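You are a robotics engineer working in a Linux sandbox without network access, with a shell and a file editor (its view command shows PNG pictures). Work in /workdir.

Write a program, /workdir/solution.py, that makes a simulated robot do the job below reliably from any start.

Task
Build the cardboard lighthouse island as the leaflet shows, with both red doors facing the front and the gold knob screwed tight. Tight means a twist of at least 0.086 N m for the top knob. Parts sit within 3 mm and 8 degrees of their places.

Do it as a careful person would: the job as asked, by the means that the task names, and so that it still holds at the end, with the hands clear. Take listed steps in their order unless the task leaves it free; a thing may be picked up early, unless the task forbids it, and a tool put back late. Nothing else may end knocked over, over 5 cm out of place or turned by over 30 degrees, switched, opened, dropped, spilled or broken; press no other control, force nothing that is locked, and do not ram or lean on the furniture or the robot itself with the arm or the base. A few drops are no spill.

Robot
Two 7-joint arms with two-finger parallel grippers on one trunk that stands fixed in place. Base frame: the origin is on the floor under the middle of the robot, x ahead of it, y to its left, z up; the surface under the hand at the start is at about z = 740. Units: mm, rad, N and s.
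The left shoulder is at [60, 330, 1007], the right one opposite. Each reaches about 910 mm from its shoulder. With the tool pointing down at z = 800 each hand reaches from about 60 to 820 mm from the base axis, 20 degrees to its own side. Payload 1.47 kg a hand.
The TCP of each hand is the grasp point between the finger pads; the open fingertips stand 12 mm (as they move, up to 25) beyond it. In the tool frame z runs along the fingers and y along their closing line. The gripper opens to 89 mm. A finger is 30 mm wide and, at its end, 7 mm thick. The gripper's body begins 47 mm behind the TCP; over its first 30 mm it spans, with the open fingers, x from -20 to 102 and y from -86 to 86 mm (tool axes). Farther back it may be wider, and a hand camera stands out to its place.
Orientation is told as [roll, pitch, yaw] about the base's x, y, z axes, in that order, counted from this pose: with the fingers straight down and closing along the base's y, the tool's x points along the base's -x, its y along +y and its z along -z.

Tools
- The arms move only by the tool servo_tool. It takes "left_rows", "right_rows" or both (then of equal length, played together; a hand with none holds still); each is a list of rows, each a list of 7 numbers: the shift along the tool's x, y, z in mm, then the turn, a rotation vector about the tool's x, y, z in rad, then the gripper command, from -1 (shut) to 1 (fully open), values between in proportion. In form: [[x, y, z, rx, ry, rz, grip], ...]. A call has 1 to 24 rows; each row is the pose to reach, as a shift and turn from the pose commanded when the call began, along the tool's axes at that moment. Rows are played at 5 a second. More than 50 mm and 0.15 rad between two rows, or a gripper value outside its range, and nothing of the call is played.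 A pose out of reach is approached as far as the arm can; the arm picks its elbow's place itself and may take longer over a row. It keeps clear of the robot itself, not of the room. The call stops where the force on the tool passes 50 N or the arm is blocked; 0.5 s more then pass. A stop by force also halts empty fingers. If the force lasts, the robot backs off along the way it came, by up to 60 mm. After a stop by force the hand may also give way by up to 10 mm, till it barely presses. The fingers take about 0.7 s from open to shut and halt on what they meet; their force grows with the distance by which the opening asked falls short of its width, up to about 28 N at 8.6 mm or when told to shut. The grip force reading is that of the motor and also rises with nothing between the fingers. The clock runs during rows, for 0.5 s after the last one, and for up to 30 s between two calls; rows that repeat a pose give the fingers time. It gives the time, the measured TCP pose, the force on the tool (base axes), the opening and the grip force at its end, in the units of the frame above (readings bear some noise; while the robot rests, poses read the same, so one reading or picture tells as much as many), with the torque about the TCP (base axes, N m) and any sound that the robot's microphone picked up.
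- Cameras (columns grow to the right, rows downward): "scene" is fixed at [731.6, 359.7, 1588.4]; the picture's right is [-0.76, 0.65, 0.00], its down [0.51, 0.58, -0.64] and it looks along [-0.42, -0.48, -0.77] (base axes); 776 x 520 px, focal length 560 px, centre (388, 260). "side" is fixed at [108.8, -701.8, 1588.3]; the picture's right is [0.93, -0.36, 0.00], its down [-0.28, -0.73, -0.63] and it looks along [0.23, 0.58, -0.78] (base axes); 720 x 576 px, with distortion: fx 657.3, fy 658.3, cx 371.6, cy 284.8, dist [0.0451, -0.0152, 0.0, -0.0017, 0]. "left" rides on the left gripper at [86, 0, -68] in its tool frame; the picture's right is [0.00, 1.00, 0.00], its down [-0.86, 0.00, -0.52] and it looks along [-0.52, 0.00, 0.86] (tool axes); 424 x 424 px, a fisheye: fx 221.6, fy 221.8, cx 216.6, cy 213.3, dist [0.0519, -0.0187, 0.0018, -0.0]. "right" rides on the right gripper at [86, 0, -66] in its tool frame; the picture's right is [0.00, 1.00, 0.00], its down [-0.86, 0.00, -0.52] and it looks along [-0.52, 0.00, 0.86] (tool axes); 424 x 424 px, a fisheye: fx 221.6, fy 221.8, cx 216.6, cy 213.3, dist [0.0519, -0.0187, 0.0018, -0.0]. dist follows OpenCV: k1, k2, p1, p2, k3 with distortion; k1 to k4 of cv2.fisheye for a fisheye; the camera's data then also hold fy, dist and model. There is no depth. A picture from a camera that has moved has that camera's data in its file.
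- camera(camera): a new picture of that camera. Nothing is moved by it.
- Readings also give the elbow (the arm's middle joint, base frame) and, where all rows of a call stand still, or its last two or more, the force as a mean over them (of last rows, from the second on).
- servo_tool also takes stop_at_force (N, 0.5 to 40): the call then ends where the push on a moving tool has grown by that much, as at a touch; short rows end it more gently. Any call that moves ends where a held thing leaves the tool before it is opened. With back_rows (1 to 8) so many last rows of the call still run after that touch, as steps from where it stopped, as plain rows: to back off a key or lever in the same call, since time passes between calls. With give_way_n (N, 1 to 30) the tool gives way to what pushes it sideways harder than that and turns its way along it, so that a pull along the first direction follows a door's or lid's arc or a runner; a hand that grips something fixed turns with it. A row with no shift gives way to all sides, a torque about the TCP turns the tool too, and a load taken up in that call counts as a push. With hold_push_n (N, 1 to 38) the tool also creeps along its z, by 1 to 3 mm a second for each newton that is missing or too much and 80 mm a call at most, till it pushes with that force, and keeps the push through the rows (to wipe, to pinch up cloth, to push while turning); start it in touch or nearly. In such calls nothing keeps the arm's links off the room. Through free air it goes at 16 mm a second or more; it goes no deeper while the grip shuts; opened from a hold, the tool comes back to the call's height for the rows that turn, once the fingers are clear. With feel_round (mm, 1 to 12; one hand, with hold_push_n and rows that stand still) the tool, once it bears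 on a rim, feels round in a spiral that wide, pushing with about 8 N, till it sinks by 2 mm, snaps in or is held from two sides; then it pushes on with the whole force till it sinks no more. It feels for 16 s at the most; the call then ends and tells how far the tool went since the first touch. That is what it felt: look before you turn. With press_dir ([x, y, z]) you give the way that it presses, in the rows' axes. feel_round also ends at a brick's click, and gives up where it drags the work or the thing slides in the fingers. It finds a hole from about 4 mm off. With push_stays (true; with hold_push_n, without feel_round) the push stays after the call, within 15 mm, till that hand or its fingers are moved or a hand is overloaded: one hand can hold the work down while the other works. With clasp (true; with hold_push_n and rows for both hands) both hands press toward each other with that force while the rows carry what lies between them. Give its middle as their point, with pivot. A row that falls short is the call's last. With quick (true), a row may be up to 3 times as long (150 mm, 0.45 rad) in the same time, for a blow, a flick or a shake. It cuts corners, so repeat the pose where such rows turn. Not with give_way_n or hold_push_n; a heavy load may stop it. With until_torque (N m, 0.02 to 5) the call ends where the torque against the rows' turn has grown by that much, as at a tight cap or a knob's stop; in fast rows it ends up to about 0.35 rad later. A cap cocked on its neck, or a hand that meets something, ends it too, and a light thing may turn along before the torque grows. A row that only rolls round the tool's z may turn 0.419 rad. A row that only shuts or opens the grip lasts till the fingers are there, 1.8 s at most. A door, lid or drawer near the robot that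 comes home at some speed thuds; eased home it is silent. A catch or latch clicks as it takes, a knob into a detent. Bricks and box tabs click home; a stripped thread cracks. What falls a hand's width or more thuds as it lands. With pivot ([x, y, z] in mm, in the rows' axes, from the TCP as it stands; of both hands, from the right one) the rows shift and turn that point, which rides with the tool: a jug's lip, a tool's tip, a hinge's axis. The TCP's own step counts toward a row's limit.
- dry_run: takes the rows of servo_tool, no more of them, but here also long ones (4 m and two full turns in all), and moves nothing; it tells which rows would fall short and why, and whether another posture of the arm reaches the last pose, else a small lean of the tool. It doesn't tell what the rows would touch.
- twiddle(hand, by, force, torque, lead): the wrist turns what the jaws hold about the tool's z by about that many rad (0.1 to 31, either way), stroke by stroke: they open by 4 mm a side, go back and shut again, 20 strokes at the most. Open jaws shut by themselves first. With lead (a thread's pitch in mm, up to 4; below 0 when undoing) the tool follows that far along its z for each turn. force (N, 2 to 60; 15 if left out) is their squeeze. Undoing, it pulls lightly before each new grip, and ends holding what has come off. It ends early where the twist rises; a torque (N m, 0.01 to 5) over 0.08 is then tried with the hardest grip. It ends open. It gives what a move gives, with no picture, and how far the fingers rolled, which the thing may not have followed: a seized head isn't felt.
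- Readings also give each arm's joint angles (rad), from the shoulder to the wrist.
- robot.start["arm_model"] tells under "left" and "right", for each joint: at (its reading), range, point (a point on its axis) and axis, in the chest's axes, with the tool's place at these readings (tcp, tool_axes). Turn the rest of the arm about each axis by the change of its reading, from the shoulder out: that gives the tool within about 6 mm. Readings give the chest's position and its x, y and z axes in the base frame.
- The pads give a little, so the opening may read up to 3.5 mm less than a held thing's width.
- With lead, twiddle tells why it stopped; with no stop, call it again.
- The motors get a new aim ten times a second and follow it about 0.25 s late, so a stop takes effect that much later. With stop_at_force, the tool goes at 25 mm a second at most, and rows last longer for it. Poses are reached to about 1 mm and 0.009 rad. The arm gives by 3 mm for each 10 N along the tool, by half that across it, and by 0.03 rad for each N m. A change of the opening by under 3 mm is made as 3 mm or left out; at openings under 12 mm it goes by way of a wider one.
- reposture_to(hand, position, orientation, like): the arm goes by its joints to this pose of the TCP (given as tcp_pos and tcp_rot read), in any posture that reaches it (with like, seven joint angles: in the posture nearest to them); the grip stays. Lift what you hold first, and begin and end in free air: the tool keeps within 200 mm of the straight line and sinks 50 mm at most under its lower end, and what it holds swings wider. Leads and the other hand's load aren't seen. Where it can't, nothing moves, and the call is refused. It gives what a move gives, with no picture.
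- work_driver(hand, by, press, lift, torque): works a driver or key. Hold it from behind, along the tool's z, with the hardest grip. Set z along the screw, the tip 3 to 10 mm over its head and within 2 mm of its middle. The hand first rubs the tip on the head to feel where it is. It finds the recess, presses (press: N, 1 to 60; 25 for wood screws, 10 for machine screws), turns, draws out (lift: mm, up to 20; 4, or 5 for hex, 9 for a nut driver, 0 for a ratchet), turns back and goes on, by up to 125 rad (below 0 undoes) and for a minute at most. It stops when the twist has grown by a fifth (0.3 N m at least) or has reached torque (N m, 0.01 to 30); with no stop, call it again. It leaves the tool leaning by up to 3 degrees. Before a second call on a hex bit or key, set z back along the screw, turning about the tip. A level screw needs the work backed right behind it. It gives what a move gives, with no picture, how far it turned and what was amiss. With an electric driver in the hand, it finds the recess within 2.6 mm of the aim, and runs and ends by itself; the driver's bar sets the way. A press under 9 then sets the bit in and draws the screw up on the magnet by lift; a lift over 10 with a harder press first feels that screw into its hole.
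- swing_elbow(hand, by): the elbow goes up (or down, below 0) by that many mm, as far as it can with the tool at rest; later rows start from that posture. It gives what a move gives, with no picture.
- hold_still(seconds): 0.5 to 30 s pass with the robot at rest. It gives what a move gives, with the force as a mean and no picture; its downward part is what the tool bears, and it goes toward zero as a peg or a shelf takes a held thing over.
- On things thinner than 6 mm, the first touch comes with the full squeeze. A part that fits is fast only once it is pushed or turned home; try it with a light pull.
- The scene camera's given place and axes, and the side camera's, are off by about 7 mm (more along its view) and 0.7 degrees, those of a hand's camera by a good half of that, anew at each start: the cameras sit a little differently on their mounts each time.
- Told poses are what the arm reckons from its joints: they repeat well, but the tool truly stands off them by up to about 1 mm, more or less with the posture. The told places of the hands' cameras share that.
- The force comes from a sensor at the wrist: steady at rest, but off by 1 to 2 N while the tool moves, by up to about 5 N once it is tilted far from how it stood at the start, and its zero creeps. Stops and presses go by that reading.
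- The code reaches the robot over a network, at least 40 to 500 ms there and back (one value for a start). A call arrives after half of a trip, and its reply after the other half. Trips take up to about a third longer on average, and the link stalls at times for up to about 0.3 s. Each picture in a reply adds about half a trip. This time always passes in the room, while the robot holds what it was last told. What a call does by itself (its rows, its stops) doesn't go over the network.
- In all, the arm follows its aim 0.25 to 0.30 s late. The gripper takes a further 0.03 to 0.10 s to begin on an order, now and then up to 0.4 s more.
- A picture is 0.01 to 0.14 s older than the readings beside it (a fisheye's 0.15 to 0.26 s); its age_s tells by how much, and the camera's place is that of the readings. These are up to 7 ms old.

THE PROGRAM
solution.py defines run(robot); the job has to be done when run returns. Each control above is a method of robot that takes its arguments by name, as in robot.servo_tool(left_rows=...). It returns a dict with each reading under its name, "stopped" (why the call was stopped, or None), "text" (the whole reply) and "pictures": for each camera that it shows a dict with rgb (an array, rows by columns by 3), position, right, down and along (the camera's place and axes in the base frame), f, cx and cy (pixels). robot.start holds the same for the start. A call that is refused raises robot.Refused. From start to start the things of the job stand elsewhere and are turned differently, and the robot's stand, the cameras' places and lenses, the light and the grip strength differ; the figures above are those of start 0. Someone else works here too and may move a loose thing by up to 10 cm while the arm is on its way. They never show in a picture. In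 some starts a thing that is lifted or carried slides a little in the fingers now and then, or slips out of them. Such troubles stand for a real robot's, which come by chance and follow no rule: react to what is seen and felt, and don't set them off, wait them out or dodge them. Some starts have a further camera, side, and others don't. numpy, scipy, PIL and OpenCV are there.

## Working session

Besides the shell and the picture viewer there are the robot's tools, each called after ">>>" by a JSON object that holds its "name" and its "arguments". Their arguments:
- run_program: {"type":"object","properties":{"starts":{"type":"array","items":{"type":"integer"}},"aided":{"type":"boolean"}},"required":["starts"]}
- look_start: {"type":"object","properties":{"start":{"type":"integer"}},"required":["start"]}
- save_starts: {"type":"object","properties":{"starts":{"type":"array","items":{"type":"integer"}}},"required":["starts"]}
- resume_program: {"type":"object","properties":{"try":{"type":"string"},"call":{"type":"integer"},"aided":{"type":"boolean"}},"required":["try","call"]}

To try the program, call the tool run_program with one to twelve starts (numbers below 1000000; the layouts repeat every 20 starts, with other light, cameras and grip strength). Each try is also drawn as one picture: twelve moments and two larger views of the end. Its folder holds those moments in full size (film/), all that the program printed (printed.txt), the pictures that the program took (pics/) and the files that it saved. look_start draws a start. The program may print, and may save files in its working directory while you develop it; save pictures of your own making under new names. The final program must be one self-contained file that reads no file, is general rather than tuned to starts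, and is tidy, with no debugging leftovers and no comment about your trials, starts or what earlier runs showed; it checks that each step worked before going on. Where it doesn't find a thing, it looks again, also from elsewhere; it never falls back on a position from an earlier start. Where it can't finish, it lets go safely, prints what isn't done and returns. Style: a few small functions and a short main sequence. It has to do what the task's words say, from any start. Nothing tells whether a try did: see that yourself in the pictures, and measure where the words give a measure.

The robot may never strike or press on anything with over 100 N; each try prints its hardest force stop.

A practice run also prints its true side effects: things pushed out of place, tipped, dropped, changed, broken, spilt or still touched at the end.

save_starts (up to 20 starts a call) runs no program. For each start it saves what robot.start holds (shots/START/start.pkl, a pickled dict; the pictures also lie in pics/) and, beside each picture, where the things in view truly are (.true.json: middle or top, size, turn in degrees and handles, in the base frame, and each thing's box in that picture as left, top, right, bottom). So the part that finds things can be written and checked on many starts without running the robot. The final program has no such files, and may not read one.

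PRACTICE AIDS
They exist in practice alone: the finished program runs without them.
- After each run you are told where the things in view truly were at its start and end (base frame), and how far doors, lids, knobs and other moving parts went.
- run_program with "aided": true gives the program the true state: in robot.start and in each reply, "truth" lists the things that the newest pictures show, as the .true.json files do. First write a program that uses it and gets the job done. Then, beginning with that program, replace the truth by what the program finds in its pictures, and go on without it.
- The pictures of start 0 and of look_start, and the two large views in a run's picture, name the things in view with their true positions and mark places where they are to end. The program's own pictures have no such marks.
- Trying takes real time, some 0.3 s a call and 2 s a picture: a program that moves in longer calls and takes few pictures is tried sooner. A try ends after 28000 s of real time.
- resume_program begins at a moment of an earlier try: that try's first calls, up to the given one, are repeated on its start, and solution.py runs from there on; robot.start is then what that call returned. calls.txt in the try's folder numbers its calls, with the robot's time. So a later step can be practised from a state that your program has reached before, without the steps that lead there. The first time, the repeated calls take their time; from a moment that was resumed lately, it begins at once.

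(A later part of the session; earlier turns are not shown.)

```bash
cd /workdir/dev && ls -la . src && cat build.py rec.py && cat src/10_geo.py src/20_kit.py
```

```text
.:
total 156
drwxr-xr-x 3 agent agent  4096 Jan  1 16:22 .
drwxr-xr-x 8 agent agent  4096 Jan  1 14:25 ..
-rw-r--r-- 1 agent agent  1674 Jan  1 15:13 base.pkl
-rw-r--r-- 1 agent agent  1674 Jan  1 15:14 base2.pkl
-rw-r--r-- 1 agent agent  1363 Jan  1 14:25 basic.py
-rw-r--r-- 1 agent agent   578 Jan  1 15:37 build.py
-rw-r--r-- 1 agent agent  2318 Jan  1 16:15 dv.py
-rw-r--r-- 1 agent agent  1920 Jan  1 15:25 exp.py
-rw-r--r-- 1 agent agent  2356 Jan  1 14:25 geo.py
-rw-r--r-- 1 agent agent  1921 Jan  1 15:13 m1.py
-rw-r--r-- 1 agent agent   811 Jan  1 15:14 m2.py
-rw-r--r-- 1 agent agent  1623 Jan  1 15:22 m3.py
-rw-r--r-- 1 agent agent  3760 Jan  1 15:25 m4.py
-rw-r--r-- 1 agent agent   618 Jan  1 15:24 m5.py
-rw-r--r-- 1 agent agent  1484 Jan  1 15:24 m6.py
-rw-r--r-- 1 agent agent   845 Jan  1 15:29 m7.py
-rw-r--r-- 1 agent agent  5978 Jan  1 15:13 meas.py
-rw-r--r-- 1 agent agent   951 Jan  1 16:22 rec.py
-rw-r--r-- 1 agent agent 58634 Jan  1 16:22 sol.py
drwxr-xr-x 2 agent agent  4096 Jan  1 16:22 src
-rw-r--r-- 1 agent agent  1505 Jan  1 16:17 t_det.py
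-rw-r--r-- 1 agent agent  1198 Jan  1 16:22 t_plan.py
-rw-r--r-- 1 agent agent   968 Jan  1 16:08 t_survey.py

src:
total 76
drwxr-xr-x 2 agent agent  4096 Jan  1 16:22 .
drwxr-xr-x 3 agent agent  4096 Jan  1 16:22 ..
-rw-r--r-- 1 agent agent  6333 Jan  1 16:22 10_geo.py
-rw-r--r-- 1 agent agent  6442 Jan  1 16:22 20_kit.py
-rw-r--r-- 1 agent agent 10696 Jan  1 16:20 30_view.py
-rw-r--r-- 1 agent agent  7134 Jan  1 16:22 40_find.py
-rw-r--r-- 1 agent agent  7722 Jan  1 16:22 50_hand.py
-rw-r--r-- 1 agent agent  4757 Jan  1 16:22 60_plan.py
-rw-r--r-- 1 agent agent  7801 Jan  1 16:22 70_table.py
-rw-r--r-- 1 agent agent  7749 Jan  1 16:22 80_job.py
#!/usr/bin/env python3
# build.py [extra.py ...] : dev build (with recorder and LOG lines); build.py final : clean build
import glob,sys,re,os
os.chdir('/workdir/dev')
src=''.join(open(f).read() for f in sorted(glob.glob('src/*.py')))
open('sol.py','w').write(src)
if sys.argv[1:]==['final']:
    src=''.join(l for l in src.splitlines(True) if not l.rstrip().endswith('#LOG'))
else:
    src+=''.join('\n\n'+open(f).read() for f in sys.argv[1:])+open('rec.py').read()
open('../solution.py','w').write(src); compile(src,'solution.py','exec'); print(len(src.splitlines()),'lines')


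# ---- dev recorder
import pickle as _pk, time as _tm, traceback as _tb
np.set_printoptions(precision=2, suppress=True, linewidth=170)
class _Rec:
    def __init__(s, r):
        s._r = r; s.start = r.start; s.Refused = r.Refused; s.n = 0; s.f = open('rec.pkl', 'wb'); _pk.dump(('start', {}, r.start), s.f)
    def __getattr__(s, k):
        def call(**kw):
            try: rep = getattr(s._r, k)(**kw)
            except s.Refused as e:
                _pk.dump((k, kw, 'REFUSED ' + str(e)), s.f); s.f.flush(); raise
            s.n += 1; _pk.dump((k, kw, rep), s.f); s.f.flush(); return rep
        return call
_run = run
def run(robot):
    _run(_Rec(robot))
def save_state(table, tag, *more):
    robot = table.hands[0].robot
    for h in table.hands: h.robot = None
    views = table.views; table.views = []
    _pk.dump((robot.n, table, more), open(f'state_{tag}.pkl', 'wb'))
    for h in table.hands: h.robot = robot
    table.views = views
import functools
import itertools

import cv2
import numpy as np
from scipy import ndimage, optimize
from scipy.spatial import ConvexHull
from scipy.spatial.transform import Rotation

# ---------------------------------------------------------------- frames (4 x 4, mm)

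DEG = np.pi / 180
norm = np.linalg.norm
inv = np.linalg.inv


def frame(shift=(0, 0, 0), turn=(0, 0, 0)):
    T = np.eye(4)
    T[:3, :3] = cv2.Rodrigues(np.array(turn, float))[0]
    T[:3, 3] = shift
    return T


def spin(angle):
    return frame(turn=(0, 0, angle))


def up(height):
    return frame((0, 0, height))


def apply(T, points):
    return np.asarray(points) @ T[:3, :3].T + T[:3, 3]


def turn_of(T):
    return Rotation.from_matrix(T[:3, :3]).as_rotvec()


def yaw_of(T):
    return np.arctan2(T[1, 0], T[0, 0])


def tilt_of(T):
    return np.arccos(np.clip(T[2, 2], -1, 1))


def wrap(angle):
    return (angle + np.pi) % (2 * np.pi) - np.pi


def unit(v):
    return v / np.maximum(norm(v, axis=-1, keepdims=True), 1e-9)


DOWN = frame(turn=(0, np.pi, 0))

# ---------------------------------------------------------------- shapes


class Solid:
    """A convex body, kept as its faces' planes and its edges."""

    def __init__(self, corners):
        hull = ConvexHull(corners)
        self.corners, self.triangles = hull.points[hull.vertices], hull.points[hull.simplices]
        self.middle = (self.corners.min(0) + self.corners.max(0)) / 2
        self.radius = norm(self.corners - self.middle, axis=1).max()
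        self.planes = hull.equations[np.unique(hull.equations.round(4), axis=0, return_index=True)[1]]
        face, k = np.nonzero(hull.neighbors > np.arange(len(hull.neighbors))[:, None])
        sides = hull.equations[np.stack([face, hull.neighbors[face, k]], 1)]
        ends = hull.points[np.stack([hull.simplices[face, (k + 1) % 3], hull.simplices[face, (k + 2) % 3]], 1)]
        cosine = (sides[:, 0, :3] * sides[:, 1, :3]).sum(1)
        real = cosine < 0.99999
        self.ends, self.sides, self.sharp = ends[real], sides[real], cosine[real] < 0.5

    def edges_seen(self, eye):
        facing = self.sides @ np.append(eye, 1) > 0
        return self.ends[(facing[:, 0] != facing[:, 1]) | (facing[:, 0] & self.sharp)]

    def hides(self, points, eye):
        """Which points have this body between them and the eye."""
        rays = eye - points
        along = np.clip(((self.middle - points) * rays).sum(1) / (rays * rays).sum(1), 0, 1)
        near = norm(points + along[:, None] * rays - self.middle, axis=1) < self.radius
        depth = points[near] @ self.planes[:, :3].T + self.planes[:, 3] + 0.05
        rate = rays[near] @ self.planes[:, :3].T
        crossing = -depth / np.where(abs(rate) < 1e-9, 1e-9, rate)
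        enter = np.where(rate < -1e-9, crossing, 0).max(1, initial=0)
        near[near] = enter < np.where(rate >= -1e-9, crossing, 1).min(1, initial=1)
        return near

    def depth(self, points):
        """How deep the points lie inside; below zero outside."""
        return -(points @ self.planes[:, :3].T + self.planes[:, 3]).max(1)

    def surface(self, spacing):
        count = int(2 * self.radius / spacing) + 1
        mix = np.array([(i, j, count - i - j) for i in range(count + 1) for j in range(count + 1 - i)]) / count
        points = (mix @ self.triangles).reshape(-1, 3)
        return np.vstack([self.corners, points[np.unique((points / spacing).round(), axis=0, return_index=True)[1]]])

    def top(self, pose, points, wider=0):
        """The height of the posed body's upper surface over the points' x and y; -inf beside it."""
        planes = self.planes @ inv(pose)
        planes[:, 3] -= wider * norm(planes[:, :2], axis=1)
        rise = np.where(abs(planes[:, 2]) < 1e-6, 1e-6, planes[:, 2])
        heights = -(points[..., :2] @ planes[:, :2].T + planes[:, 3]) / rise
        top = heights[..., rise > 0].min(-1)
        return np.where(top >= heights[..., rise < 0].max(-1), top, -np.inf)


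def ring(radius, z, at=(0, 0), count=36):
    angles = np.arange(count) * 2 * np.pi / count
    radius *= 2 / (1 + np.cos(np.pi / count))
    return np.c_[at[0] + radius * np.cos(angles), at[1] + radius * np.sin(angles), np.full(count, float(z))]


def turned(profile, at=(0, 0)):
    """A round body from (diameter, z) pairs."""
    count = 36 if max(d for d, _ in profile) > 12 else 16
    return Solid(np.vstack([ring(d / 2, z, at, count) for d, z in profile]))


def disc(diameter, bottom, top, at=(0, 0)):
    return turned([(diameter, bottom), (diameter, top)], at)


def prism(polygon, bottom, top):
    return Solid([(x, y, z) for x, y in polygon for z in (bottom, top)])


def box(xs, ys, zs):
    return prism([(x, y) for x in xs for y in ys], *zs)


class Shape:
    """Solids and the rims of the holes (x, y, z, diameter) in their tops."""

    def __init__(self, solids, holes=()):
        self.solids, self.holes = solids, holes
        self.corners = np.vstack([s.corners for s in solids])
        self.middle = (self.corners.min(0) + self.corners.max(0)) / 2
        rims = [ring(d / 2, z, (x, y), 16) for x, y, z, d in holes]
        self.rims = [np.stack([r, np.roll(r, 1, 0)], 1) for r in rims]

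    def points(self):
        return np.vstack([solid.surface(5) for solid in self.solids])

    def joined(self, other, pose):
        """This shape with another that stands upright in it."""
        holes = [(*apply(pose, hole[:3]), hole[3]) for hole in other.holes]
        return Shape(self.solids + [Solid(apply(pose, s.corners)) for s in other.solids], [*self.holes, *holes])

    def hides(self, points, eye):
        return np.any([s.hides(points, eye) for s in self.solids], 0)

    def outline(self, eye, spacing):
        """Evenly spaced points on the edges that the eye sees, and the edges' directions."""
        ends = np.vstack([s.edges_seen(eye) for s in self.solids] + self.rims)
        lengths = norm(ends[:, 1] - ends[:, 0], axis=1)
        total = np.cumsum(lengths)
        marks = np.arange(spacing / 2, total[-1], spacing)
        i = np.searchsorted(total, marks)
        directions = (ends[i, 1] - ends[i, 0]) / lengths[i, None]
        points = ends[i, 1] - directions * (total[i] - marks)[:, None]
        seen = ~self.hides(points, eye)
        return points[seen], directions[seen]


# ---------------------------------------------------------------- the kit
# A part's frame lies in the middle of its underside, z up, a door facing -x.
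# The board's frame lies on the mat under the middle of the sea, x away from the front.

ROUND = 24


class Part(Shape):
    """A loose part. It looks the same after each of so many turns about z; grips are (bottom, top, yaw, width)."""

    def __init__(self, colour, solids, holes, grips, turns=ROUND, door=None, stem=None):
        super().__init__(solids + ([disc(5.9, 0, stem)] if stem else []), holes)
        self.colour, self.grips, self.turns, self.door, self.stem = colour, grips, turns, door, stem
        self.coloured, self.middle = solids, np.mean([s.middle for s in solids[:2]], 0)
        self.height = self.corners[:, 2].max()


def peg(diameter, bottom, top, at):
    tip = [(diameter * np.cos(a), top + diameter / 2 * (np.sin(a) - 1)) for a in (0, 0.6, 1.2)]
    return turned([(diameter, bottom)] + tip, at)


def tiers(steps, bottom=0):
    """Discs on top of each other from (diameter, top) pairs."""
    bottoms = [bottom] + [top for _, top in steps]
    return [disc(diameter, z, top) for (diameter, top), z in zip(steps, bottoms)]


def bored(colour, steps, bore=10.6):
    return Part(colour, tiers(steps), [(0, 0, steps[-1][1], bore)], [(0, steps[0][1], 0, steps[0][0])])


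SEA, ISLAND, ROD_TOP, STUD_TOP, PEG_TOP = 20, 32, 194.5, 207, 84
ROD, BUOY_PEG, MOORING, PLOT, SAIL_HOLE = (30, 62), (-66, 95), (-58, -78), (52, -36), (110, -300)
COTTAGE_PEGS, BOAT_PEGS = [(52, -21), (52, -51)], [(-58, -62), (-58, -94)]
TREE_HOLES = [(-26, 18), (-6, -36)]
SHORE = [(84, 70), (58, 108), (10, 112), (-22, 92), (-44, 50), (-50, 12), (-36, -30), (-12, -66), (28, -92),
         (66, -88), (84, -60)]
MAT_GUESS, TABLE = 749, -9

MAT = Shape([box((-205, 355), (-360, 360), (TABLE, 0))])
BASE = Shape([box((-89.6, 89.6), (-124.5, 124.5), (3.3, SEA)), prism(SHORE, SEA, ISLAND),
              turned([(10, ISLAND), (10, 192), (6.5, ROD_TOP)], ROD), peg(6, ROD_TOP, STUD_TOP, ROD),
              peg(5.8, SEA, 47.5, BUOY_PEG)]
             + [peg(6, ISLAND, PEG_TOP, at) for at in COTTAGE_PEGS] + [peg(4.6, SEA, 32, at) for at in BOAT_PEGS],
             [(*at, ISLAND, 6.3) for at in TREE_HOLES])
HOLDER = Shape([box((90, 130), (-335, -175), (0, 22))])
LEAFLET = Shape([Solid([(x, y, z) for y in (-210, 210) for x, z in ((152, 0), (305, 265), (325, 0))])])

HULL = [(x * i, y * j) for x, y in ((0, 30), (9, 22), (13, 10)) for i in (1, -1) for j in (1, -1)]
FLAG = [(x, y, z) for x in (-0.5, 0.5) for y, z in ((-2, 22.7), (-31.5, 22.7), (-8, 66.8), (-2, 66.8))]
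PARTS = {
    'tower foot': Part('pale', [disc(58, 0, 20)], [(0, 0, 20, 10.6)],
                       [(0, 20, yaw, 58) for yaw in range(0, 360, 15)], door=(29, 6, 12)),
    'large white drum': bored('pale', [(53, 16)]),
    'large red drum': bored('red', [(49, 16)]),
    'middle white drum': bored('pale', [(45, 16)]),
    'middle red drum': bored('red', [(41, 16)]),
    'small white drum': bored('pale', [(37, 16)]),
    'small red drum': bored('red', [(33, 16)]),
    'gallery disc': bored('black', [(52, 12)]),
    'lantern drum': bored('yellow', [(30, 20)]),
    'tower roof': bored('red', [(42, 8), (32, 12), (22, 16)]),
    'gold knob': Part('yellow', [disc(15.8, 0, 11.5), turned([(21, 11.5), (24.5, 13.7), (24.5, 22.8), (21.6, 25.5),
                                                              (12, 27.4)])], [], [(13, 23, 0, 24.5)]),
    'buoy': bored('yellow', [(24, 12), (16, 20)], 6.6),
    'boat': Part('orange', [prism(HULL, 0, 16)], [(0, y, 16, 5.8) for y in (-16, 0, 16)], [(0, 16, 90, 26)], 2),
    'cottage': Part('pale', [box((-17, 17), (-24, 24), (0, 24))], [(0, y, 24, 6.6) for y in (-15, 15)],
                    [(0, 24, 0, 48), (0, 24, 90, 34), (0, 24, 180, 48), (0, 24, 270, 34)], 2, door=(17, 5, 14)),
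    'sail': Part('pale', [Solid(FLAG)], [], [(50, 72, 90, 6), (50, 72, 270, 6)], 1, stem=72),
    'cottage roof': Part('orange', [box((-x, x), (-27, 27), zs) for x, zs in ((21, (0, 8)), (15, (8, 12)), (9, (12, 16)))],
                         [(0, y, 16, 6.6) for y in (-15, 15)], [(0, 16, 0, 54), (0, 8, 90, 42)], 2),
    'fir tree': Part('green', tiers([(32, 32), (25, 40), (18, 48), (10, 56)], 20), [], [(20, 32, 0, 32)], stem=20),
    'chimney pot': bored('black', [(15, 16)], 6.6),
}


def leaflet_steps():
    """In the leaflet's order: each part's name, its place, and the height at which it meets its peg or hole."""
    steps, z = [], ISLAND
    for name in list(PARTS)[:11]:
        steps.append((name, (*ROD, z), STUD_TOP))
        z += PARTS[name].height
    steps += [('buoy', (*BUOY_PEG, SEA), 47.5), ('boat', (*MOORING, SEA), 32), ('cottage', (*PLOT, ISLAND), PEG_TOP),
              ('sail', (*MOORING, SEA), SEA + 16), ('cottage roof', (*PLOT, ISLAND + 24), PEG_TOP)]
    steps += [('fir tree', (*at, SEA), ISLAND) for at in TREE_HOLES]
    return steps + [('chimney pot', (*at, ISLAND + 40), PEG_TOP) for at in COTTAGE_PEGS]


# ---------------------------------------------------------------- the hand (tool frame)

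OPEN = 88.9


def fingertip(opening):
    """How far the fingertips stand beyond the TCP."""
    return np.interp(opening, [0, 22, 45, 67, OPEN], [24.4, 25.2, 23.8, 19.6, 12])


@functools.lru_cache(None)
def fingers(opening):
    gap, tip = opening / 2, fingertip(opening)
    knuckle = 54 + 0.42 * opening, -34 - 0.3 * opening
    link = [(gap, tip - 42), (gap + 14, tip - 40), knuckle, (knuckle[0], knuckle[1] - 14), (30, -70), (gap / 2, -47)]
    return [solid for s in (1, -1) for solid in (
        box((-15, 15), (s * gap, s * (gap + 7.8)), (tip - 12, tip)),
        box((-15, 15), (s * gap, s * (gap + 13.5)), (tip - 43, tip - 10)),
        Solid([(x, s * y, z) for x in (-14, 14) for y, z in link]))]


PALM = Solid([(x, y, z) for y in (-54, 54) for x, z in ((-24, -47), (32, -47), (38, -160), (-38, -160))])
BEHIND_PALM = [box((-57, -30), (-19, 19), (-123, -80)), disc(100, -290, -150),
               Solid([(x, y, z) for y in (-17, 17) for x, z in ((70, -76), (99, -64), (112, -88), (35, -132), (32, -112))])]
BODY_POINTS = np.vstack([solid.surface(9) for solid in [PALM] + BEHIND_PALM])


@functools.lru_cache(None)
def hand_points(*openings):
    """Points all over the hand with its fingers at each of the openings."""
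    return np.vstack([BODY_POINTS] + [solid.surface(6) for opening in openings for solid in fingers(opening)])
```

```bash
cd /workdir/dev && cat src/30_view.py src/40_find.py
```

```text
# ---------------------------------------------------------------- pictures and edge fitting

HUES = {'tan': (0, 0.03), 'pale': (-0.18, -0.22), 'red': (0.75, -0.12), 'orange': (0.37, 0.49), 'yellow': (0, 0.7),
        'green': (-0.62, 0.24), 'blue': (-0.7, -0.55)}


def camera_frame(picture):
    u, _, v = np.linalg.svd(np.array([picture['right'], picture['down'], picture['along']], float).T)
    T = frame(picture['position'])
    T[:3, :3] = u @ v
    return T


def sample(image, pixels):
    pixels = np.asarray(pixels, np.float32)
    rows = pixels.reshape(len(pixels), -1, 2)
    return cv2.remap(image, rows, None, cv2.INTER_LINEAR).reshape(pixels.shape[:-1] + image.shape[2:])


class View:
    """A hand camera's picture with the poses of the tool and the camera."""

    def __init__(self, picture, tool, mount, opening):
        self.lens = {key: picture[key] for key in ('f', 'fy', 'cx', 'cy', 'dist')}
        self.rgb = picture['rgb'].astype(np.float32)
        self.tool, self.camera = tool, tool @ mount
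        self.screens = [(Shape(fingers(round(opening)) + [PALM]), tool)]
        red, green, blue = np.moveaxis(self.rgb, -1, 0)
        contrast = np.dstack([(red + green + blue) / 3, (red - green) * 1.2, (blue - (red + green) / 2) * 1.2])
        self.contrast = cv2.resize(contrast, None, fx=2, fy=2, interpolation=cv2.INTER_CUBIC)

    def colours(self):
        """A mask for each colour of the parts, judged against the tan of the mat and the table."""
        smooth = cv2.GaussianBlur(self.rgb, (0, 0), 0.7)
        red, green, blue = np.moveaxis(np.log(smooth + 4) + 0.45 * (smooth / 255) ** 6, -1, 0)
        tone, tan = np.dstack([red - green, green - blue, (red + green + blue) / 3]), np.array([0.16, 0.16, 5])
        for spread in (0.13, 0.08):
            near = tone[(norm(tone[..., :2] - tan[:2], axis=-1) < spread) & (tone[..., 2] > 3.8)]
            tan = np.median(near, 0) if len(near) > 3000 else tan
        tone = tone - tan
        nearest = np.argmin([norm(tone[..., :2] - hue, axis=-1) for hue in HUES.values()], 0)
        masks = {name: nearest == i for i, name in enumerate(HUES)}
        masks['black'] = masks['pale'] & (tone[..., 2] < -0.3)
        masks['pale'] &= tone[..., 2] > -0.55
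        return {name: mask.astype(np.float32) for name, mask in masks.items()}

    def project(self, points):
        """Pixels of points given in the camera's frame."""
        lens, k = self.lens, self.lens['dist']
        off_axis = np.hypot(points[..., 0], points[..., 1]) + 1e-9
        angle = np.arctan2(off_axis, points[..., 2]).clip(0, 1.6)
        bent = angle * (1 + k[0] * angle ** 2 + k[1] * angle ** 4 + k[2] * angle ** 6 + k[3] * angle ** 8)
        return points[..., :2] * (bent / off_axis)[..., None] * (lens['f'], lens['fy']) + (lens['cx'], lens['cy'])

    def pixels(self, points):
        return self.project(apply(inv(self.camera), points))

    def sees(self, points, screens=()):
        """Which points lie in the picture, hidden neither by the hand nor by (shape, pose) screens."""
        pixels, size = self.pixels(points), np.array(self.rgb.shape[1::-1])
        seen = (norm(pixels - size / 2, axis=1) < 0.53 * size[0]) & ((pixels > 4) & (pixels < size - 5)).all(1)
        for shape, pose in [*self.screens, *screens]:
            back = inv(pose)
            seen[seen] = ~shape.hides(apply(back, points[seen]), apply(back, self.camera[:3, 3]))
        return seen

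    def colour_match(self, part, pose):
        """The share of a part's silhouette that has its colour, less that of a band round it."""
        corners = [self.pixels(apply(pose, solid.corners)) for solid in part.coloured]
        low = np.maximum(np.vstack(corners).min(0).astype(int) - 5, 0)
        high = np.maximum(np.vstack(corners).max(0).astype(int) + 6, 0)
        mask = self.colours[part.colour][low[1]:high[1], low[0]:high[0]]
        if min(mask.shape) < 8:
            return 0.0
        inside = np.zeros(mask.shape, np.uint8)
        for pixels in corners:
            cv2.fillConvexPoly(inside, cv2.convexHull(np.int32((pixels - low) * 16)), 1, shift=4)
        band = cv2.dilate(inside, np.ones((7, 7))) - inside
        return (mask * inside).sum() / max(inside.sum(), 1) - (mask * band).sum() / max(band.sum(), 1)

    def edges(self, pixels, normals, reach):
        """The offset (px) and strength of the likeliest edge along each normal."""
        steps = np.arange(-reach - 1, reach + 1.01, 0.25)
        line = pixels[:, None] + steps[:, None] * normals[:, None]
        along = (normals[:, ::-1] * (1, -1))[:, None]
        profile = sum(sample(self.contrast, (line + a * along) * 2 + 0.5) for a in (-0.8, 0, 0.8)) / 3
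        slope, steps = norm(profile[:, 6:] - profile[:, :-6], axis=-1), steps[4:-4]
        peaks = (slope[:, 1:-1] >= slope[:, :-2]) & (slope[:, 1:-1] >= slope[:, 2:])
        merit = peaks * slope[:, 1:-1] * np.exp(-(steps / reach) ** 2)
        best, row = merit.argmax(1), np.arange(len(pixels))
        a, b, c = (slope[row, best + i] for i in range(3))
        fine = np.clip(0.5 * (a - c) / np.minimum(a - 2 * b + c, -1e-6), -1, 1)
        return steps[best] + 0.25 * fine, b * peaks[row, best]


def match_outline(view, shape, to_camera, screens, reach):
    """A shape's visible outline points, the picture's edges next to them, the normals and weights."""
    eye = inv(to_camera)[:3, 3]
    distance = norm(eye - shape.corners.mean(0))
    points, directions = shape.outline(eye, max(distance / 130, np.ptp(shape.corners, axis=0).max() / 90))
    seen = view.sees(apply(view.camera @ to_camera, points), screens)
    points, directions = points[seen], directions[seen]
    if not len(points):
        return points, np.zeros((0, 2)), np.zeros((0, 2)), np.zeros(0), np.zeros(0)
    pixels = view.project(apply(to_camera, points))
    tangents = view.project(apply(to_camera, points + 0.2 * directions)) - pixels
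    normals = unit(tangents)[:, ::-1] * (1, -1)
    offsets, strengths = view.edges(pixels, normals, reach)
    return points, pixels + offsets[:, None] * normals, normals, np.clip((strengths - 3) / 18, 0, 1), offsets


def fit(sights, placing, sigma, reaches):
    """Fits parameters with prior 0 +- sigma to the edges in (view, shape, screens) sights.

    placing(parameters) gives each shape's pose in its camera's frame. Returns the parameters and, for each
    outline point, how well it lies on an edge (0 to 1)."""
    sigma = np.asarray(sigma, float)
    x = np.zeros(len(sigma))

    def misses(at):
        return np.concatenate([((view.project(apply(T, m[0])) - m[1]) * m[2]).sum(1)
                               for (view, _, _), T, m in zip(sights, placing(at * sigma), matches)])

    for reach in reaches:
        matches = [match_outline(view, shape, T, screens, reach)
                   for (view, shape, screens), T in zip(sights, placing(x * sigma))]
        trust, miss = np.concatenate([m[3] for m in matches]), misses(x)
        if len(miss) < 10:
            return x * sigma, np.zeros(1)
        slopes = np.stack([misses(x + step) - miss for step in 1e-3 * np.eye(len(x))], 1) / 1e-3
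        step = np.zeros(len(x))
        for _ in range(6):
            weights = trust / (1 + ((miss + slopes @ step) / (0.25 * reach)) ** 2) / (0.4 * reach) ** 2
            step = -np.linalg.solve(slopes.T @ (slopes * weights[:, None]) + np.eye(len(x)),
                                    slopes.T @ (weights * miss) + x)
        x += step
    return x * sigma, np.sqrt(trust) * np.exp(-((miss + slopes @ step) / 0.7) ** 2)


def fit_pose(views, shape, pose, sigma, reaches, screens=(), pivot=None):
    """Refines a pose by shifts along and turns about the axes of a pivot frame, by default at the shape's middle."""
    pivot = frame(apply(pose, shape.middle)) if pivot is None else pivot
    before, after = [inv(view.camera) @ pivot for view in views], inv(pivot) @ pose

    def placing(x):
        moved = frame(x[:3], x[3:]) @ after
        return [T @ moved for T in before]

    x, support = fit([(view, shape, screens) for view in views], placing, sigma, reaches)
    return pivot @ frame(x[:3], x[3:]) @ after, support


def grid(xs, ys, z, step):
    x, y = np.meshgrid(np.arange(*xs, step), np.arange(*ys, step), indexing='ij')
    return np.dstack([x, y, np.full(x.shape, float(z))])


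def spot_base(view):
    """The board's rough pose from the blue sea and the green island in it, or None."""
    step = 3
    plane = grid((50, 950), (-600, 600), MAT_GUESS + SEA, step)
    red, green, blue = np.moveaxis(sample(view.rgb, view.pixels(plane)) + 8, -1, 0)
    sea, land = (blue > 1.5 * red) & (blue > 1.1 * green), (green > 1.3 * red) & (green > 1.1 * blue)
    both = cv2.morphologyEx((sea | land).astype(np.uint8), cv2.MORPH_CLOSE, np.ones((3, 3)))
    count, labels = cv2.connectedComponents(cv2.morphologyEx(both, cv2.MORPH_OPEN, np.ones((5, 5))))
    worth = [min((sea & (labels == i)).sum(), (land & (labels == i)).sum()) for i in range(1, count)]
    if max(worth, default=0) * step ** 2 < 8000:
        return None
    patch = labels == 1 + np.argmax(worth)
    middle, size, angle = cv2.minAreaRect(plane[patch & sea][:, :2].astype(np.float32))
    if abs(max(size) - 249) > 30 or abs(min(size) - 179) > 25:
        return None
    yaw = angle * DEG + (np.pi / 2 if size[0] > size[1] else 0)
    if (plane[patch & land][:, :2].mean(0) - middle) @ (np.cos(yaw), np.sin(yaw)) < 0:
        yaw += np.pi
    return frame((*middle, MAT_GUESS), (0, 0, wrap(yaw)))


def fit_mount(views, mount):
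    """The camera's true place on the hand and the board's pose, from turned and tilted views; or None."""
    spotted = [(view, spot_base(view)) for view in views[:4]]
    found = [(view, fit_pose([view], BASE, pose, [10, 10, 10, 0.006, 0.006, 0.03], (8, 6, 4, 3, 2))[0])
             for view, pose in spotted if pose is not None]
    if len(found) < 3:
        return None
    terms = np.vstack([np.c_[np.eye(3), -view.tool[:3, :3]] for view, _ in found])
    rough = np.linalg.lstsq(terms, np.concatenate([pose[:3, 3] for _, pose in found]), rcond=None)[0]
    mount, board = frame(rough[3:]) @ mount, frame(rough[:3], (0, 0, yaw_of(found[0][1])))
    for view in views:
        view.camera = view.tool @ mount

    def placing(x):
        return [inv(view.tool @ mount @ frame(x[:3], x[3:6])) @ board @ frame(x[6:9], x[9:]) for view in views]

    sigma = [3, 3, 3, 0.01, 0.01, 0.01, 3, 3, 3, 0.001, 0.001, 0.02]
    x, support = fit([(view, BASE, ()) for view in views], placing, sigma, (5, 4, 3, 2, 1.5, 1.5))
    return (mount @ frame(x[:3], x[3:6]), board @ frame(x[6:9], x[9:])) if support.mean() > 0.5 else None


# ---------------------------------------------------------------- finding parts

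GOOD_MATCH = 0.3


class Thing:
    """A part at a pose, with how well the pictures match it (0 to 1) and how much of them it explains."""

    def __init__(self, name, pose, match=1.0, evidence=0.0):
        self.name, self.part, self.pose, self.match, self.evidence = name, PARTS[name], pose, match, evidence

    @property
    def middle(self):
        return apply(self.pose, self.part.middle)

    def covers(self, point, margin=8):
        """Whether a point lies within the thing's outline as seen from above."""
        return any(solid.top(self.pose, point, margin) > -np.inf for solid in self.part.coloured)


def best_views(views, points, screens, count=4):
    """The nearest views that show most of the points."""
    distances = [norm(view.camera[:3, 3] - points.mean(0)) for view in views]
    clear = [i for i in np.argsort(distances) if views[i].sees(points, screens).mean() > 0.7]
    return [views[i] for i in clear[:count] if distances[i] < 1.6 * distances[clear[0]]]


def colour_match(views, part, pose):
    return np.mean([view.colour_match(part, pose) for view in views])


def fit_silhouette(thing, views, sigma):
    """Moves a thing till its silhouette covers its colour best."""
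    def moved(x):
        return frame(thing.middle + x[:3] * sigma[:3], x[3:] * sigma[3:]) @ frame(-thing.middle) @ thing.pose

    best = optimize.minimize(lambda x: 0.004 * x @ x - colour_match(views, thing.part, moved(x)), np.zeros(6),
                             method='Nelder-Mead', options={'initial_simplex': np.eye(7, 6) - 0.15, 'maxfev': 160})
    return Thing(thing.name, moved(best.x))


def refit(thing, views, screens, sigma, reaches, axes=np.eye(4)):
    pivot = frame(thing.middle, turn_of(axes))
    pose, support = fit_pose(views, thing.part, thing.pose, sigma, reaches, screens, pivot)
    colour = np.sqrt(max(colour_match(views, thing.part, pose), 0))
    return Thing(thing.name, pose, colour * support.mean(), colour * (support - 0.33).sum())


def spots(views, screens, plane, colours):
    """Colour and middle of each patch on a level grid that most views agree on."""
    points, step = plane.reshape(-1, 3), norm(plane[0, 0] - plane[0, 1])
    weights = np.array([view.sees(points, screens) / norm(points - view.camera[:3, 3], axis=1) ** 4 for view in views])
    weights = (weights / (weights.sum(0) + 1e-13)).reshape(len(views), *plane.shape[:2])
    pixels = [view.pixels(plane) for view in views]
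    for colour in colours:
        share = sum(w * sample(view.colours[colour], at) for view, w, at in zip(views, weights, pixels))
        depth = ndimage.gaussian_filter(ndimage.distance_transform_edt(ndimage.binary_fill_holes(share > 0.45)), 1)
        peaks = (depth == ndimage.maximum_filter(depth, 30 // step)) & (depth * step > 3) & (depth * step < 36)
        for peak in map(tuple, np.argwhere(peaks)):
            core = (norm(plane - plane[peak], axis=-1) < 25) & (depth > 0.7 * depth[peak])
            if peaks[peak]:
                peaks[core] = False
                yield colour, plane[core].mean(0)


def floor_under(points):
    """The height of the table, mat, sea or island under points in the board's frame."""
    return np.max([solid.top(frame(), points) for solid in MAT.solids + BASE.solids[:2]], 0).clip(TABLE)


def resting(name, board, spot, turn):
    """A part that is turned so and rests at a spot."""
    part, pose = PARTS[name], turn.copy()
    pose[:2, 3] = (apply(inv(board), spot) - apply(turn, part.middle))[:2]
    corners = apply(pose, np.vstack([part.corners, (part.corners + np.roll(part.corners, 9, 0)) / 2]))
    return Thing(name, board @ up(np.max(floor_under(corners) - corners[:, 2])) @ pose)


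def guesses(name, board, spot):
    """The ways in which a part may stand or lie at a spot, each with the doubt in its height and tilt."""
    part, at = PARTS[name], apply(inv(board), spot)
    yaws = np.arange(6) * np.pi / 6 if part.turns == 2 else [0]
    for yaw in yaws:
        level = resting(name, board, spot, spin(yaw))
        level.pose[2, 3] = apply(board, (0, 0, floor_under(at)))[2]
        yield level, (6, 0.03) if name == 'fir tree' else (0.5, 0.005)
        if abs(at[1]) > 354 and floor_under(at * (1, 0.92, 1)) == 0:
            for lean in (14 * DEG, 26 * DEG):
                yield resting(name, board, spot, frame(turn=(-np.sign(at[1]) * lean, 0, 0)) @ spin(yaw)), (1.5, 0.08)
    for tilt in (65, 114) if name == 'fir tree' else (90,):
        for yaw in np.arange(12) * np.pi / 6:
            yield resting(name, board, spot, spin(yaw) @ frame(turn=(0, tilt * DEG, 0))), (3, 0.1)


def identify(views, screens, board, spot, names):
    """For each of the names that may be at a spot, its best fit."""
    views = best_views(views, ring(15, spot[2], spot, 8), screens)
    for name in names if views else ():
        scored = [(colour_match(views[:3], thing.part, thing.pose), thing, doubt)
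                  for thing, doubt in guesses(name, board, spot)]
        scored.sort(key=lambda guess: -guess[0])
        standing = [guess for guess in scored if tilt_of(guess[1].pose) < 0.6]
        lying = [guess for guess in scored[:3] if guess not in standing and guess[0] > standing[0][0] - 0.05]
        fits = []
        for colour, thing, (height, tilt) in standing[:3] + lying:
            sigma = np.array([5, 5, height, tilt, tilt, 0.3])
            if colour > 0.25 and thing.part.stem:
                fits.append(refit(fit_silhouette(thing, views, sigma), views, screens, sigma / 5, (3, 2, 1.5)))
            elif colour > 0.25:
                fits.append(refit(thing, views, screens, sigma, (5, 4, 3, 2, 1.5)))
        if fits:
            yield max(fits, key=lambda thing: thing.evidence)


def door_turn(thing, views, screens):
    """The turn about a thing's z that brings its -x side to the red door, or None if no view shows the door."""
    depth, half_width, height = thing.part.door
    round_wall = thing.part.turns == ROUND
    turns = np.arange(0, 360, 2 if round_wall else 180) * DEG
    patch = grid((-half_width, half_width + 1), (3, height - 1), -depth, 2).reshape(-1, 3)[:, (2, 0, 1)]
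    points = np.array([apply(thing.pose @ spin(turn), patch) for turn in turns])
    outward = unit(points.mean(1) - apply(thing.pose, (0, 0, patch[:, 2].mean())))
    red, weight = np.zeros(len(turns)), np.zeros(len(turns))
    for view in views:
        rays = view.camera[:3, 3] - points.mean(1)
        facing = (unit(rays) * outward).sum(1) * view.sees(points.mean(1), screens)
        if facing.max() > 0.25 and view.colour_match(thing.part, thing.pose) > 0.3:
            share = (facing > 0.25) * facing / norm(rays, axis=1) ** 4
            tint = np.log(sample(view.rgb, view.pixels(points)) + 4).mean(1) @ (1, -1, 0)
            red, weight = red + share * tint, weight + share
    red = np.where(weight > 0, red / (weight + 1e-20), 0)
    if red.max() < 0.35:
        return None
    near = (abs(wrap(turns - turns[red.argmax()])) < 0.5) * (red - 0.6 * red.max()).clip(0)
    return np.angle(near @ np.exp(1j * turns))
```

```bash
cd /workdir/dev && cat src/50_hand.py src/60_plan.py
```

```text
# ---------------------------------------------------------------- moving a hand

ARM_LENGTH, WRIST_BACK, WRIST_OFFSET = 632, 247, 76
WRIST = np.vstack([ring(r, -np.sqrt(50 ** 2 - r ** 2), count=18) for r in (10, 30, 45)])


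class Trouble(Exception):
    """A step that went wrong and may be tried again."""


def tool_at(position, yaw):
    return frame(position, (0, 0, yaw)) @ DOWN


def split_lean(tool):
    """A tool's orientation as a yaw and a lean (rotation vector) from straight down."""
    axis = np.cross((0, 0, -1), tool[:3, 2])
    lean = unit(axis) * np.arctan2(norm(axis), -tool[2, 2])
    return yaw_of(frame(turn=-lean) @ tool @ DOWN), lean


class Hand:
    def __init__(self, robot, name):
        self.robot, self.name, self.side = robot, name, 1 if name == 'left' else -1
        self.shoulder = np.array([60, 330 * self.side, 1007])
        self.reply, self.bias, self.asked = robot.start, np.zeros(3), OPEN
        self.rest = self.upright_at((280, 430 * self.side, 1090), np.pi)
        self.told_mount = self.mount = inv(self.pose) @ camera_frame(robot.start['pictures'][name])

    @property
    def opening(self):
        return self.reply[self.name + '_grip_width']

    @property
    def pose(self):
        T = frame(self.reply[self.name + '_tcp_pos'] + self.bias)
        T[:3, :3] = Rotation.from_euler('xyz', self.reply[self.name + '_tcp_rot']).as_matrix()
        return T @ DOWN

    def bearing(self, position):
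        return np.arctan2(position[1] - self.shoulder[1], position[0] - self.shoulder[0])

    def wound(self, tool):
        """How far the last joint is wound from its one end (0) toward the other (two pi)."""
        return self.side * (split_lean(tool)[0] - self.bearing(tool[:3, 3])) % (2 * np.pi)

    def yaw_for(self, position, wound):
        return self.bearing(position) + self.side * wound

    def upright_at(self, position, wound):
        return tool_at(position, self.yaw_for(position, wound))

    def overreach(self, tool):
        """By how much the arm would have to be longer to take this pose easily."""
        x, y, z = apply(inv(tool), self.shoulder)
        return np.hypot(np.hypot(x, y) - WRIST_OFFSET, z + WRIST_BACK) - ARM_LENGTH

    def wrist_points(self, tool):
        """Points on the underside of the wrist and the forearm's end."""
        wrist = apply(tool, (*WRIST_OFFSET * unit(apply(inv(tool), self.shoulder)[:2]), -WRIST_BACK))
        return np.vstack([wrist + along * unit(self.shoulder - wrist) + WRIST for along in (0, 60)])

    def within_reach(self, tool):
        """The pose, shifted toward the shoulder as far as needed."""
        while self.overreach(tool) > 0:
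            tool = frame(5 * unit((self.shoulder - tool[:3, 3]) * (1, 1, 0))) @ tool
        return tool

    def path(self, start, end, step):
        """Poses along a straight line; the yaw takes the way round that the last joint allows."""
        (yaw0, lean0), (yaw1, lean1) = split_lean(start), split_lean(end)
        turn = self.yaw_for(end[:3, 3], self.wound(end)) - self.yaw_for(start[:3, 3], self.wound(start))
        shift = end[:3, 3] - start[:3, 3]
        if norm(shift) < 150 and abs(wrap(turn)) < 0.1:
            turn = wrap(turn)
        count = int(max(norm(shift) / step, (abs(turn) + norm(lean1 - lean0)) / 0.14)) + 1
        return [frame(start[:3, 3] + f * shift, lean0 + f * (lean1 - lean0)) @ spin(yaw0 + f * turn) @ DOWN
                for f in np.arange(1, count + 1) / count]

    def is_at(self, tool):
        miss = inv(tool) @ self.pose
        return norm(miss[:3, 3]) < 4 and norm(turn_of(miss)) < 0.04

    def play(self, poses, **options):
        """Goes through the poses; tells whether it got to the last."""
        start, grip = self.pose, float(np.clip(2 * self.asked / OPEN - 1, -1, 1))
        for i in range(0, len(poses), 22):
            steps = [inv(start) @ pose for pose in poses[i:i + 22]]
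            rows = [[*map(float, T[:3, 3]), *map(float, turn_of(T)), grip] for T in steps]
            self.reply = self.robot.servo_tool(**{self.name + '_rows': rows}, **options)
            start = start @ steps[-1]
            if self.reply['stopped'] or i + 22 < len(poses) and not self.is_at(start):
                return False
        return self.is_at(start)

    def go(self, *waypoints, step=45, **options):
        poses = [self.pose]
        for waypoint in waypoints:
            poses += self.path(poses[-1], waypoint, step)
        return self.play(poses[1:] + poses[-1:], **options)

    def move(self, *waypoints, step=45):
        if not self.go(*waypoints, step=step):
            raise Trouble(f"the {self.name} hand didn't arrive ({self.reply['stopped'] or 'out of reach'})")

    def reposture(self, tool):
        """Goes to a pose by the joints, into the usual elbow-up posture."""
        usual = [0.3 - self.side * self.bearing(tool[:3, 3]), -0.4, -0.25, 1.7, -0.1, 1.2, self.wound(tool) - np.pi]
        angles = Rotation.from_matrix((tool @ DOWN)[:3, :3]).as_euler('xyz')
        try:
            self.reply = self.robot.reposture_to(hand=self.name, position=tool[:3, 3].tolist(),
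                                                 orientation=angles.tolist(), like=list(map(float, usual)))
        except self.robot.Refused as refusal:
            raise Trouble(str(refusal))

    def picture(self):
        return self.robot.camera(camera=self.name)['pictures'][self.name]

    def look(self):
        picture = self.picture()
        tool = camera_frame(picture) @ inv(self.told_mount)
        self.bias = self.bias + tool[:3, 3] - self.pose[:3, 3]
        return View(picture, tool, self.mount, self.opening)

    def calibrate(self, tools):
        """Looks from each pose, first four times at the base; returns the board's pose and the views."""
        pictures, mounts = [], []
        for tool in tools:
            self.move(tool)
            pictures.append(self.picture())
            mounts.append(inv(self.pose) @ camera_frame(pictures[-1]))
        told = mounts[0] @ frame(turn=np.mean([turn_of(inv(mounts[0]) @ T) for T in mounts], 0))
        told[:3, 3] = np.mean([T[:3, 3] for T in mounts], 0)
        tools = [camera_frame(p) @ inv(told) for p in pictures]
        found = fit_mount([View(p, tool, told, OPEN) for p, tool in zip(pictures, tools)], told)
        if found is None:
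            raise Trouble(f"the {self.name} camera doesn't see the base well")
        self.told_mount, self.mount = told, found[0]
        print(self.name, 'board', found[1][:3, 3], turn_of(found[1]) * 1000, 'mount', self.mount[:3, 3])  #LOG
        return found[1], [View(p, tool, self.mount, OPEN) for p, tool in zip(pictures, tools)]

    def viewpoints(self, board, round_number=0):
        """Four poses that look at the base and four that look over this hand's side of the table."""
        middle, tools = apply(board, (-25, 20 * self.side, 0)), []
        for wound, pitch in np.array([(45, 22), (135, -14), (225, 22), (315, -14)]) * DEG:
            tool = self.upright_at(middle, wound) @ frame(turn=(0, -pitch, 0))
            back = 265 / -tool[2, 2]
            tools.append(tool @ frame((back * 0.15 - 65, 0, -back)))
        for x, y, wound in (-110, 190, 270), (-40, 330, 200), (90, 300, 120), (40, 280, 40):
            place = apply(board, (x, (y + 60 * (round_number % 2)) * self.side, 265))
            tools.append(self.upright_at(place, (30 + (wound - 30 + 75 * round_number) % 300) * DEG))
        return [self.within_reach(tool) for tool in tools]

    def set_fingers(self, opening):
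        self.asked = float(np.clip(opening, 0, OPEN))
        self.play([self.pose] * 2)

    @property
    def holds(self):
        return self.opening > self.asked + 2.5


# ---------------------------------------------------------------- room for the hand, and grasps

MARGINS, TIGHTNESS = (2, 4, 8, 14), np.array([3, 1.2, 0.3, 0])
GAP = 10


class Room:
    """The heights of all that stands on the table, widened by each of the margins."""

    def __init__(self, board, bodies):
        cells = grid((-100, 1100), (-750, 750), 0, 2)
        heights = np.full(cells.shape[:2], board[2, 3] + TABLE, np.float32)
        for shape, pose in bodies:
            for solid in shape.solids:
                i, j = self.cells(apply(pose, solid.corners))
                window = np.s_[max(i.min() - 2, 0):i.max() + 3, max(j.min() - 2, 0):j.max() + 3]
                heights[window] = np.maximum(heights[window], solid.top(pose, cells[window], 1))
        discs = [cv2.getStructuringElement(cv2.MORPH_ELLIPSE, (margin + 1, margin + 1)) for margin in MARGINS]
        self.heights = np.dstack([cv2.dilate(heights, kernel) for kernel in discs])

    @staticmethod
    def cells(points):
        return np.clip((points[:, :2] + (101, 751)) // 2, 0, (599, 749)).astype(int).T

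    def rise(self, hand, tool, points):
        """For each margin, how far the tool has to rise for these points of it to be clear."""
        spare = np.where(points[:, 2] < -45, 8, 2)
        points = np.vstack([apply(tool, points) - spare[:, None] * (0, 0, 1), hand.wrist_points(tool)])
        return (self.heights[tuple(self.cells(points))] - points[:, 2:]).max(0)


@functools.lru_cache(None)
def grasps(name, by_stem):
    """(cost, the tool's pose in the part's frame, width) of each way to hold a part."""
    part, found = PARTS[name], []
    grips = [(0, 15, yaw, 6) for yaw in (0, 180)[:1 + (part.turns == 1)]] if by_stem else part.grips
    for bottom, top, yaw, width in grips:
        tip, band = fingertip(width), np.outer(np.linspace(bottom, top, 40), (0, 0, 1))
        for pitch, aside, deep in itertools.product(range(-120, 121, 15), (0, -9, 9), np.arange(-2, 8, 1.5)):
            grasp = (frame(band.mean(0), (0, 0, yaw * DEG)) @ DOWN @ frame(turn=(0, pitch * DEG, 0))
                     @ frame((aside, 0, deep - tip)))
            x, _, z = apply(inv(grasp), band).T
            held = np.mean((abs(x) < 14) & (z < tip)) * (top - bottom)
            if held > 3.5:
                found.append((0.2 * max(12 - held, 0) - 0.01 * held + 0.04 * abs(aside), grasp, width))
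    return found


def lean_cost(tools):
    lean = np.arccos(np.clip(-tools[..., 2, 2], -1, 1))
    return np.where(lean < 63 * DEG, 0.7 * (lean / (30 * DEG)) ** 2, np.inf)


def best_pose(hand, room, tools, width, may_rise, headroom):
    """(cost, tool) of the best among the tool's poses. It may stop short by may_rise and needs headroom above."""
    best, points = (np.inf, None), hand_points(round(width), round(width + GAP))
    for cost, tool in zip(lean_cost(tools), tools):
        if cost < best[0] and abs(hand.wound(tool) - np.pi) < 152 * DEG and hand.overreach(up(headroom) @ tool) < 0:
            rise = room.rise(hand, tool, points).clip(0)
            cost += np.where(rise <= may_rise, TIGHTNESS + 0.025 * rise, np.inf).min()
            cost += 0.03 * abs(hand.wound(tool) - np.pi)
            if cost < best[0]:
                best = cost, tool
    return best


class Plan:
    """The best grasp for a hand to take a thing and to set it at a step's place; either may be left out."""

    def __init__(self, hand, room, name, source=None, goal=None, stroke=0, by_stem=False):
        part = PARTS[name]
        count = 1 if part.door else part.turns
        turns = np.array([spin(2 * np.pi * i / count) for i in range(count)])
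        ends = [(pose @ turns, *limits) for pose, *limits in
                ((source, 0, 60), (goal, max(stroke - 30, 0), stroke + 35)) if pose is not None]
        options = [(cost, cost + sum(lean_cost(end[0] @ grasp).min() for end in ends), grasp, width)
                   for cost, grasp, width in grasps(name, by_stem)]
        self.hand, self.cost = hand, 12
        for cost, bound, grasp, width in sorted(options, key=lambda option: option[1]):
            if bound >= self.cost:
                break
            tools = []
            for poses, may_rise, headroom in ends:
                if cost < self.cost:
                    more, tool = best_pose(hand, room, poses @ grasp, width, may_rise, headroom)
                    cost, tools = cost + more, tools + [tool]
            points = apply(grasp, hand_points(round(width + 3)))
            if cost < self.cost and all(solid.depth(points).max() < 0 for solid in part.solids):
                self.cost, self.grasp, self.width, self.take, self.put = cost, grasp, width, tools[0], tools[-1]

    def __bool__(self):
        return self.cost < 12
```

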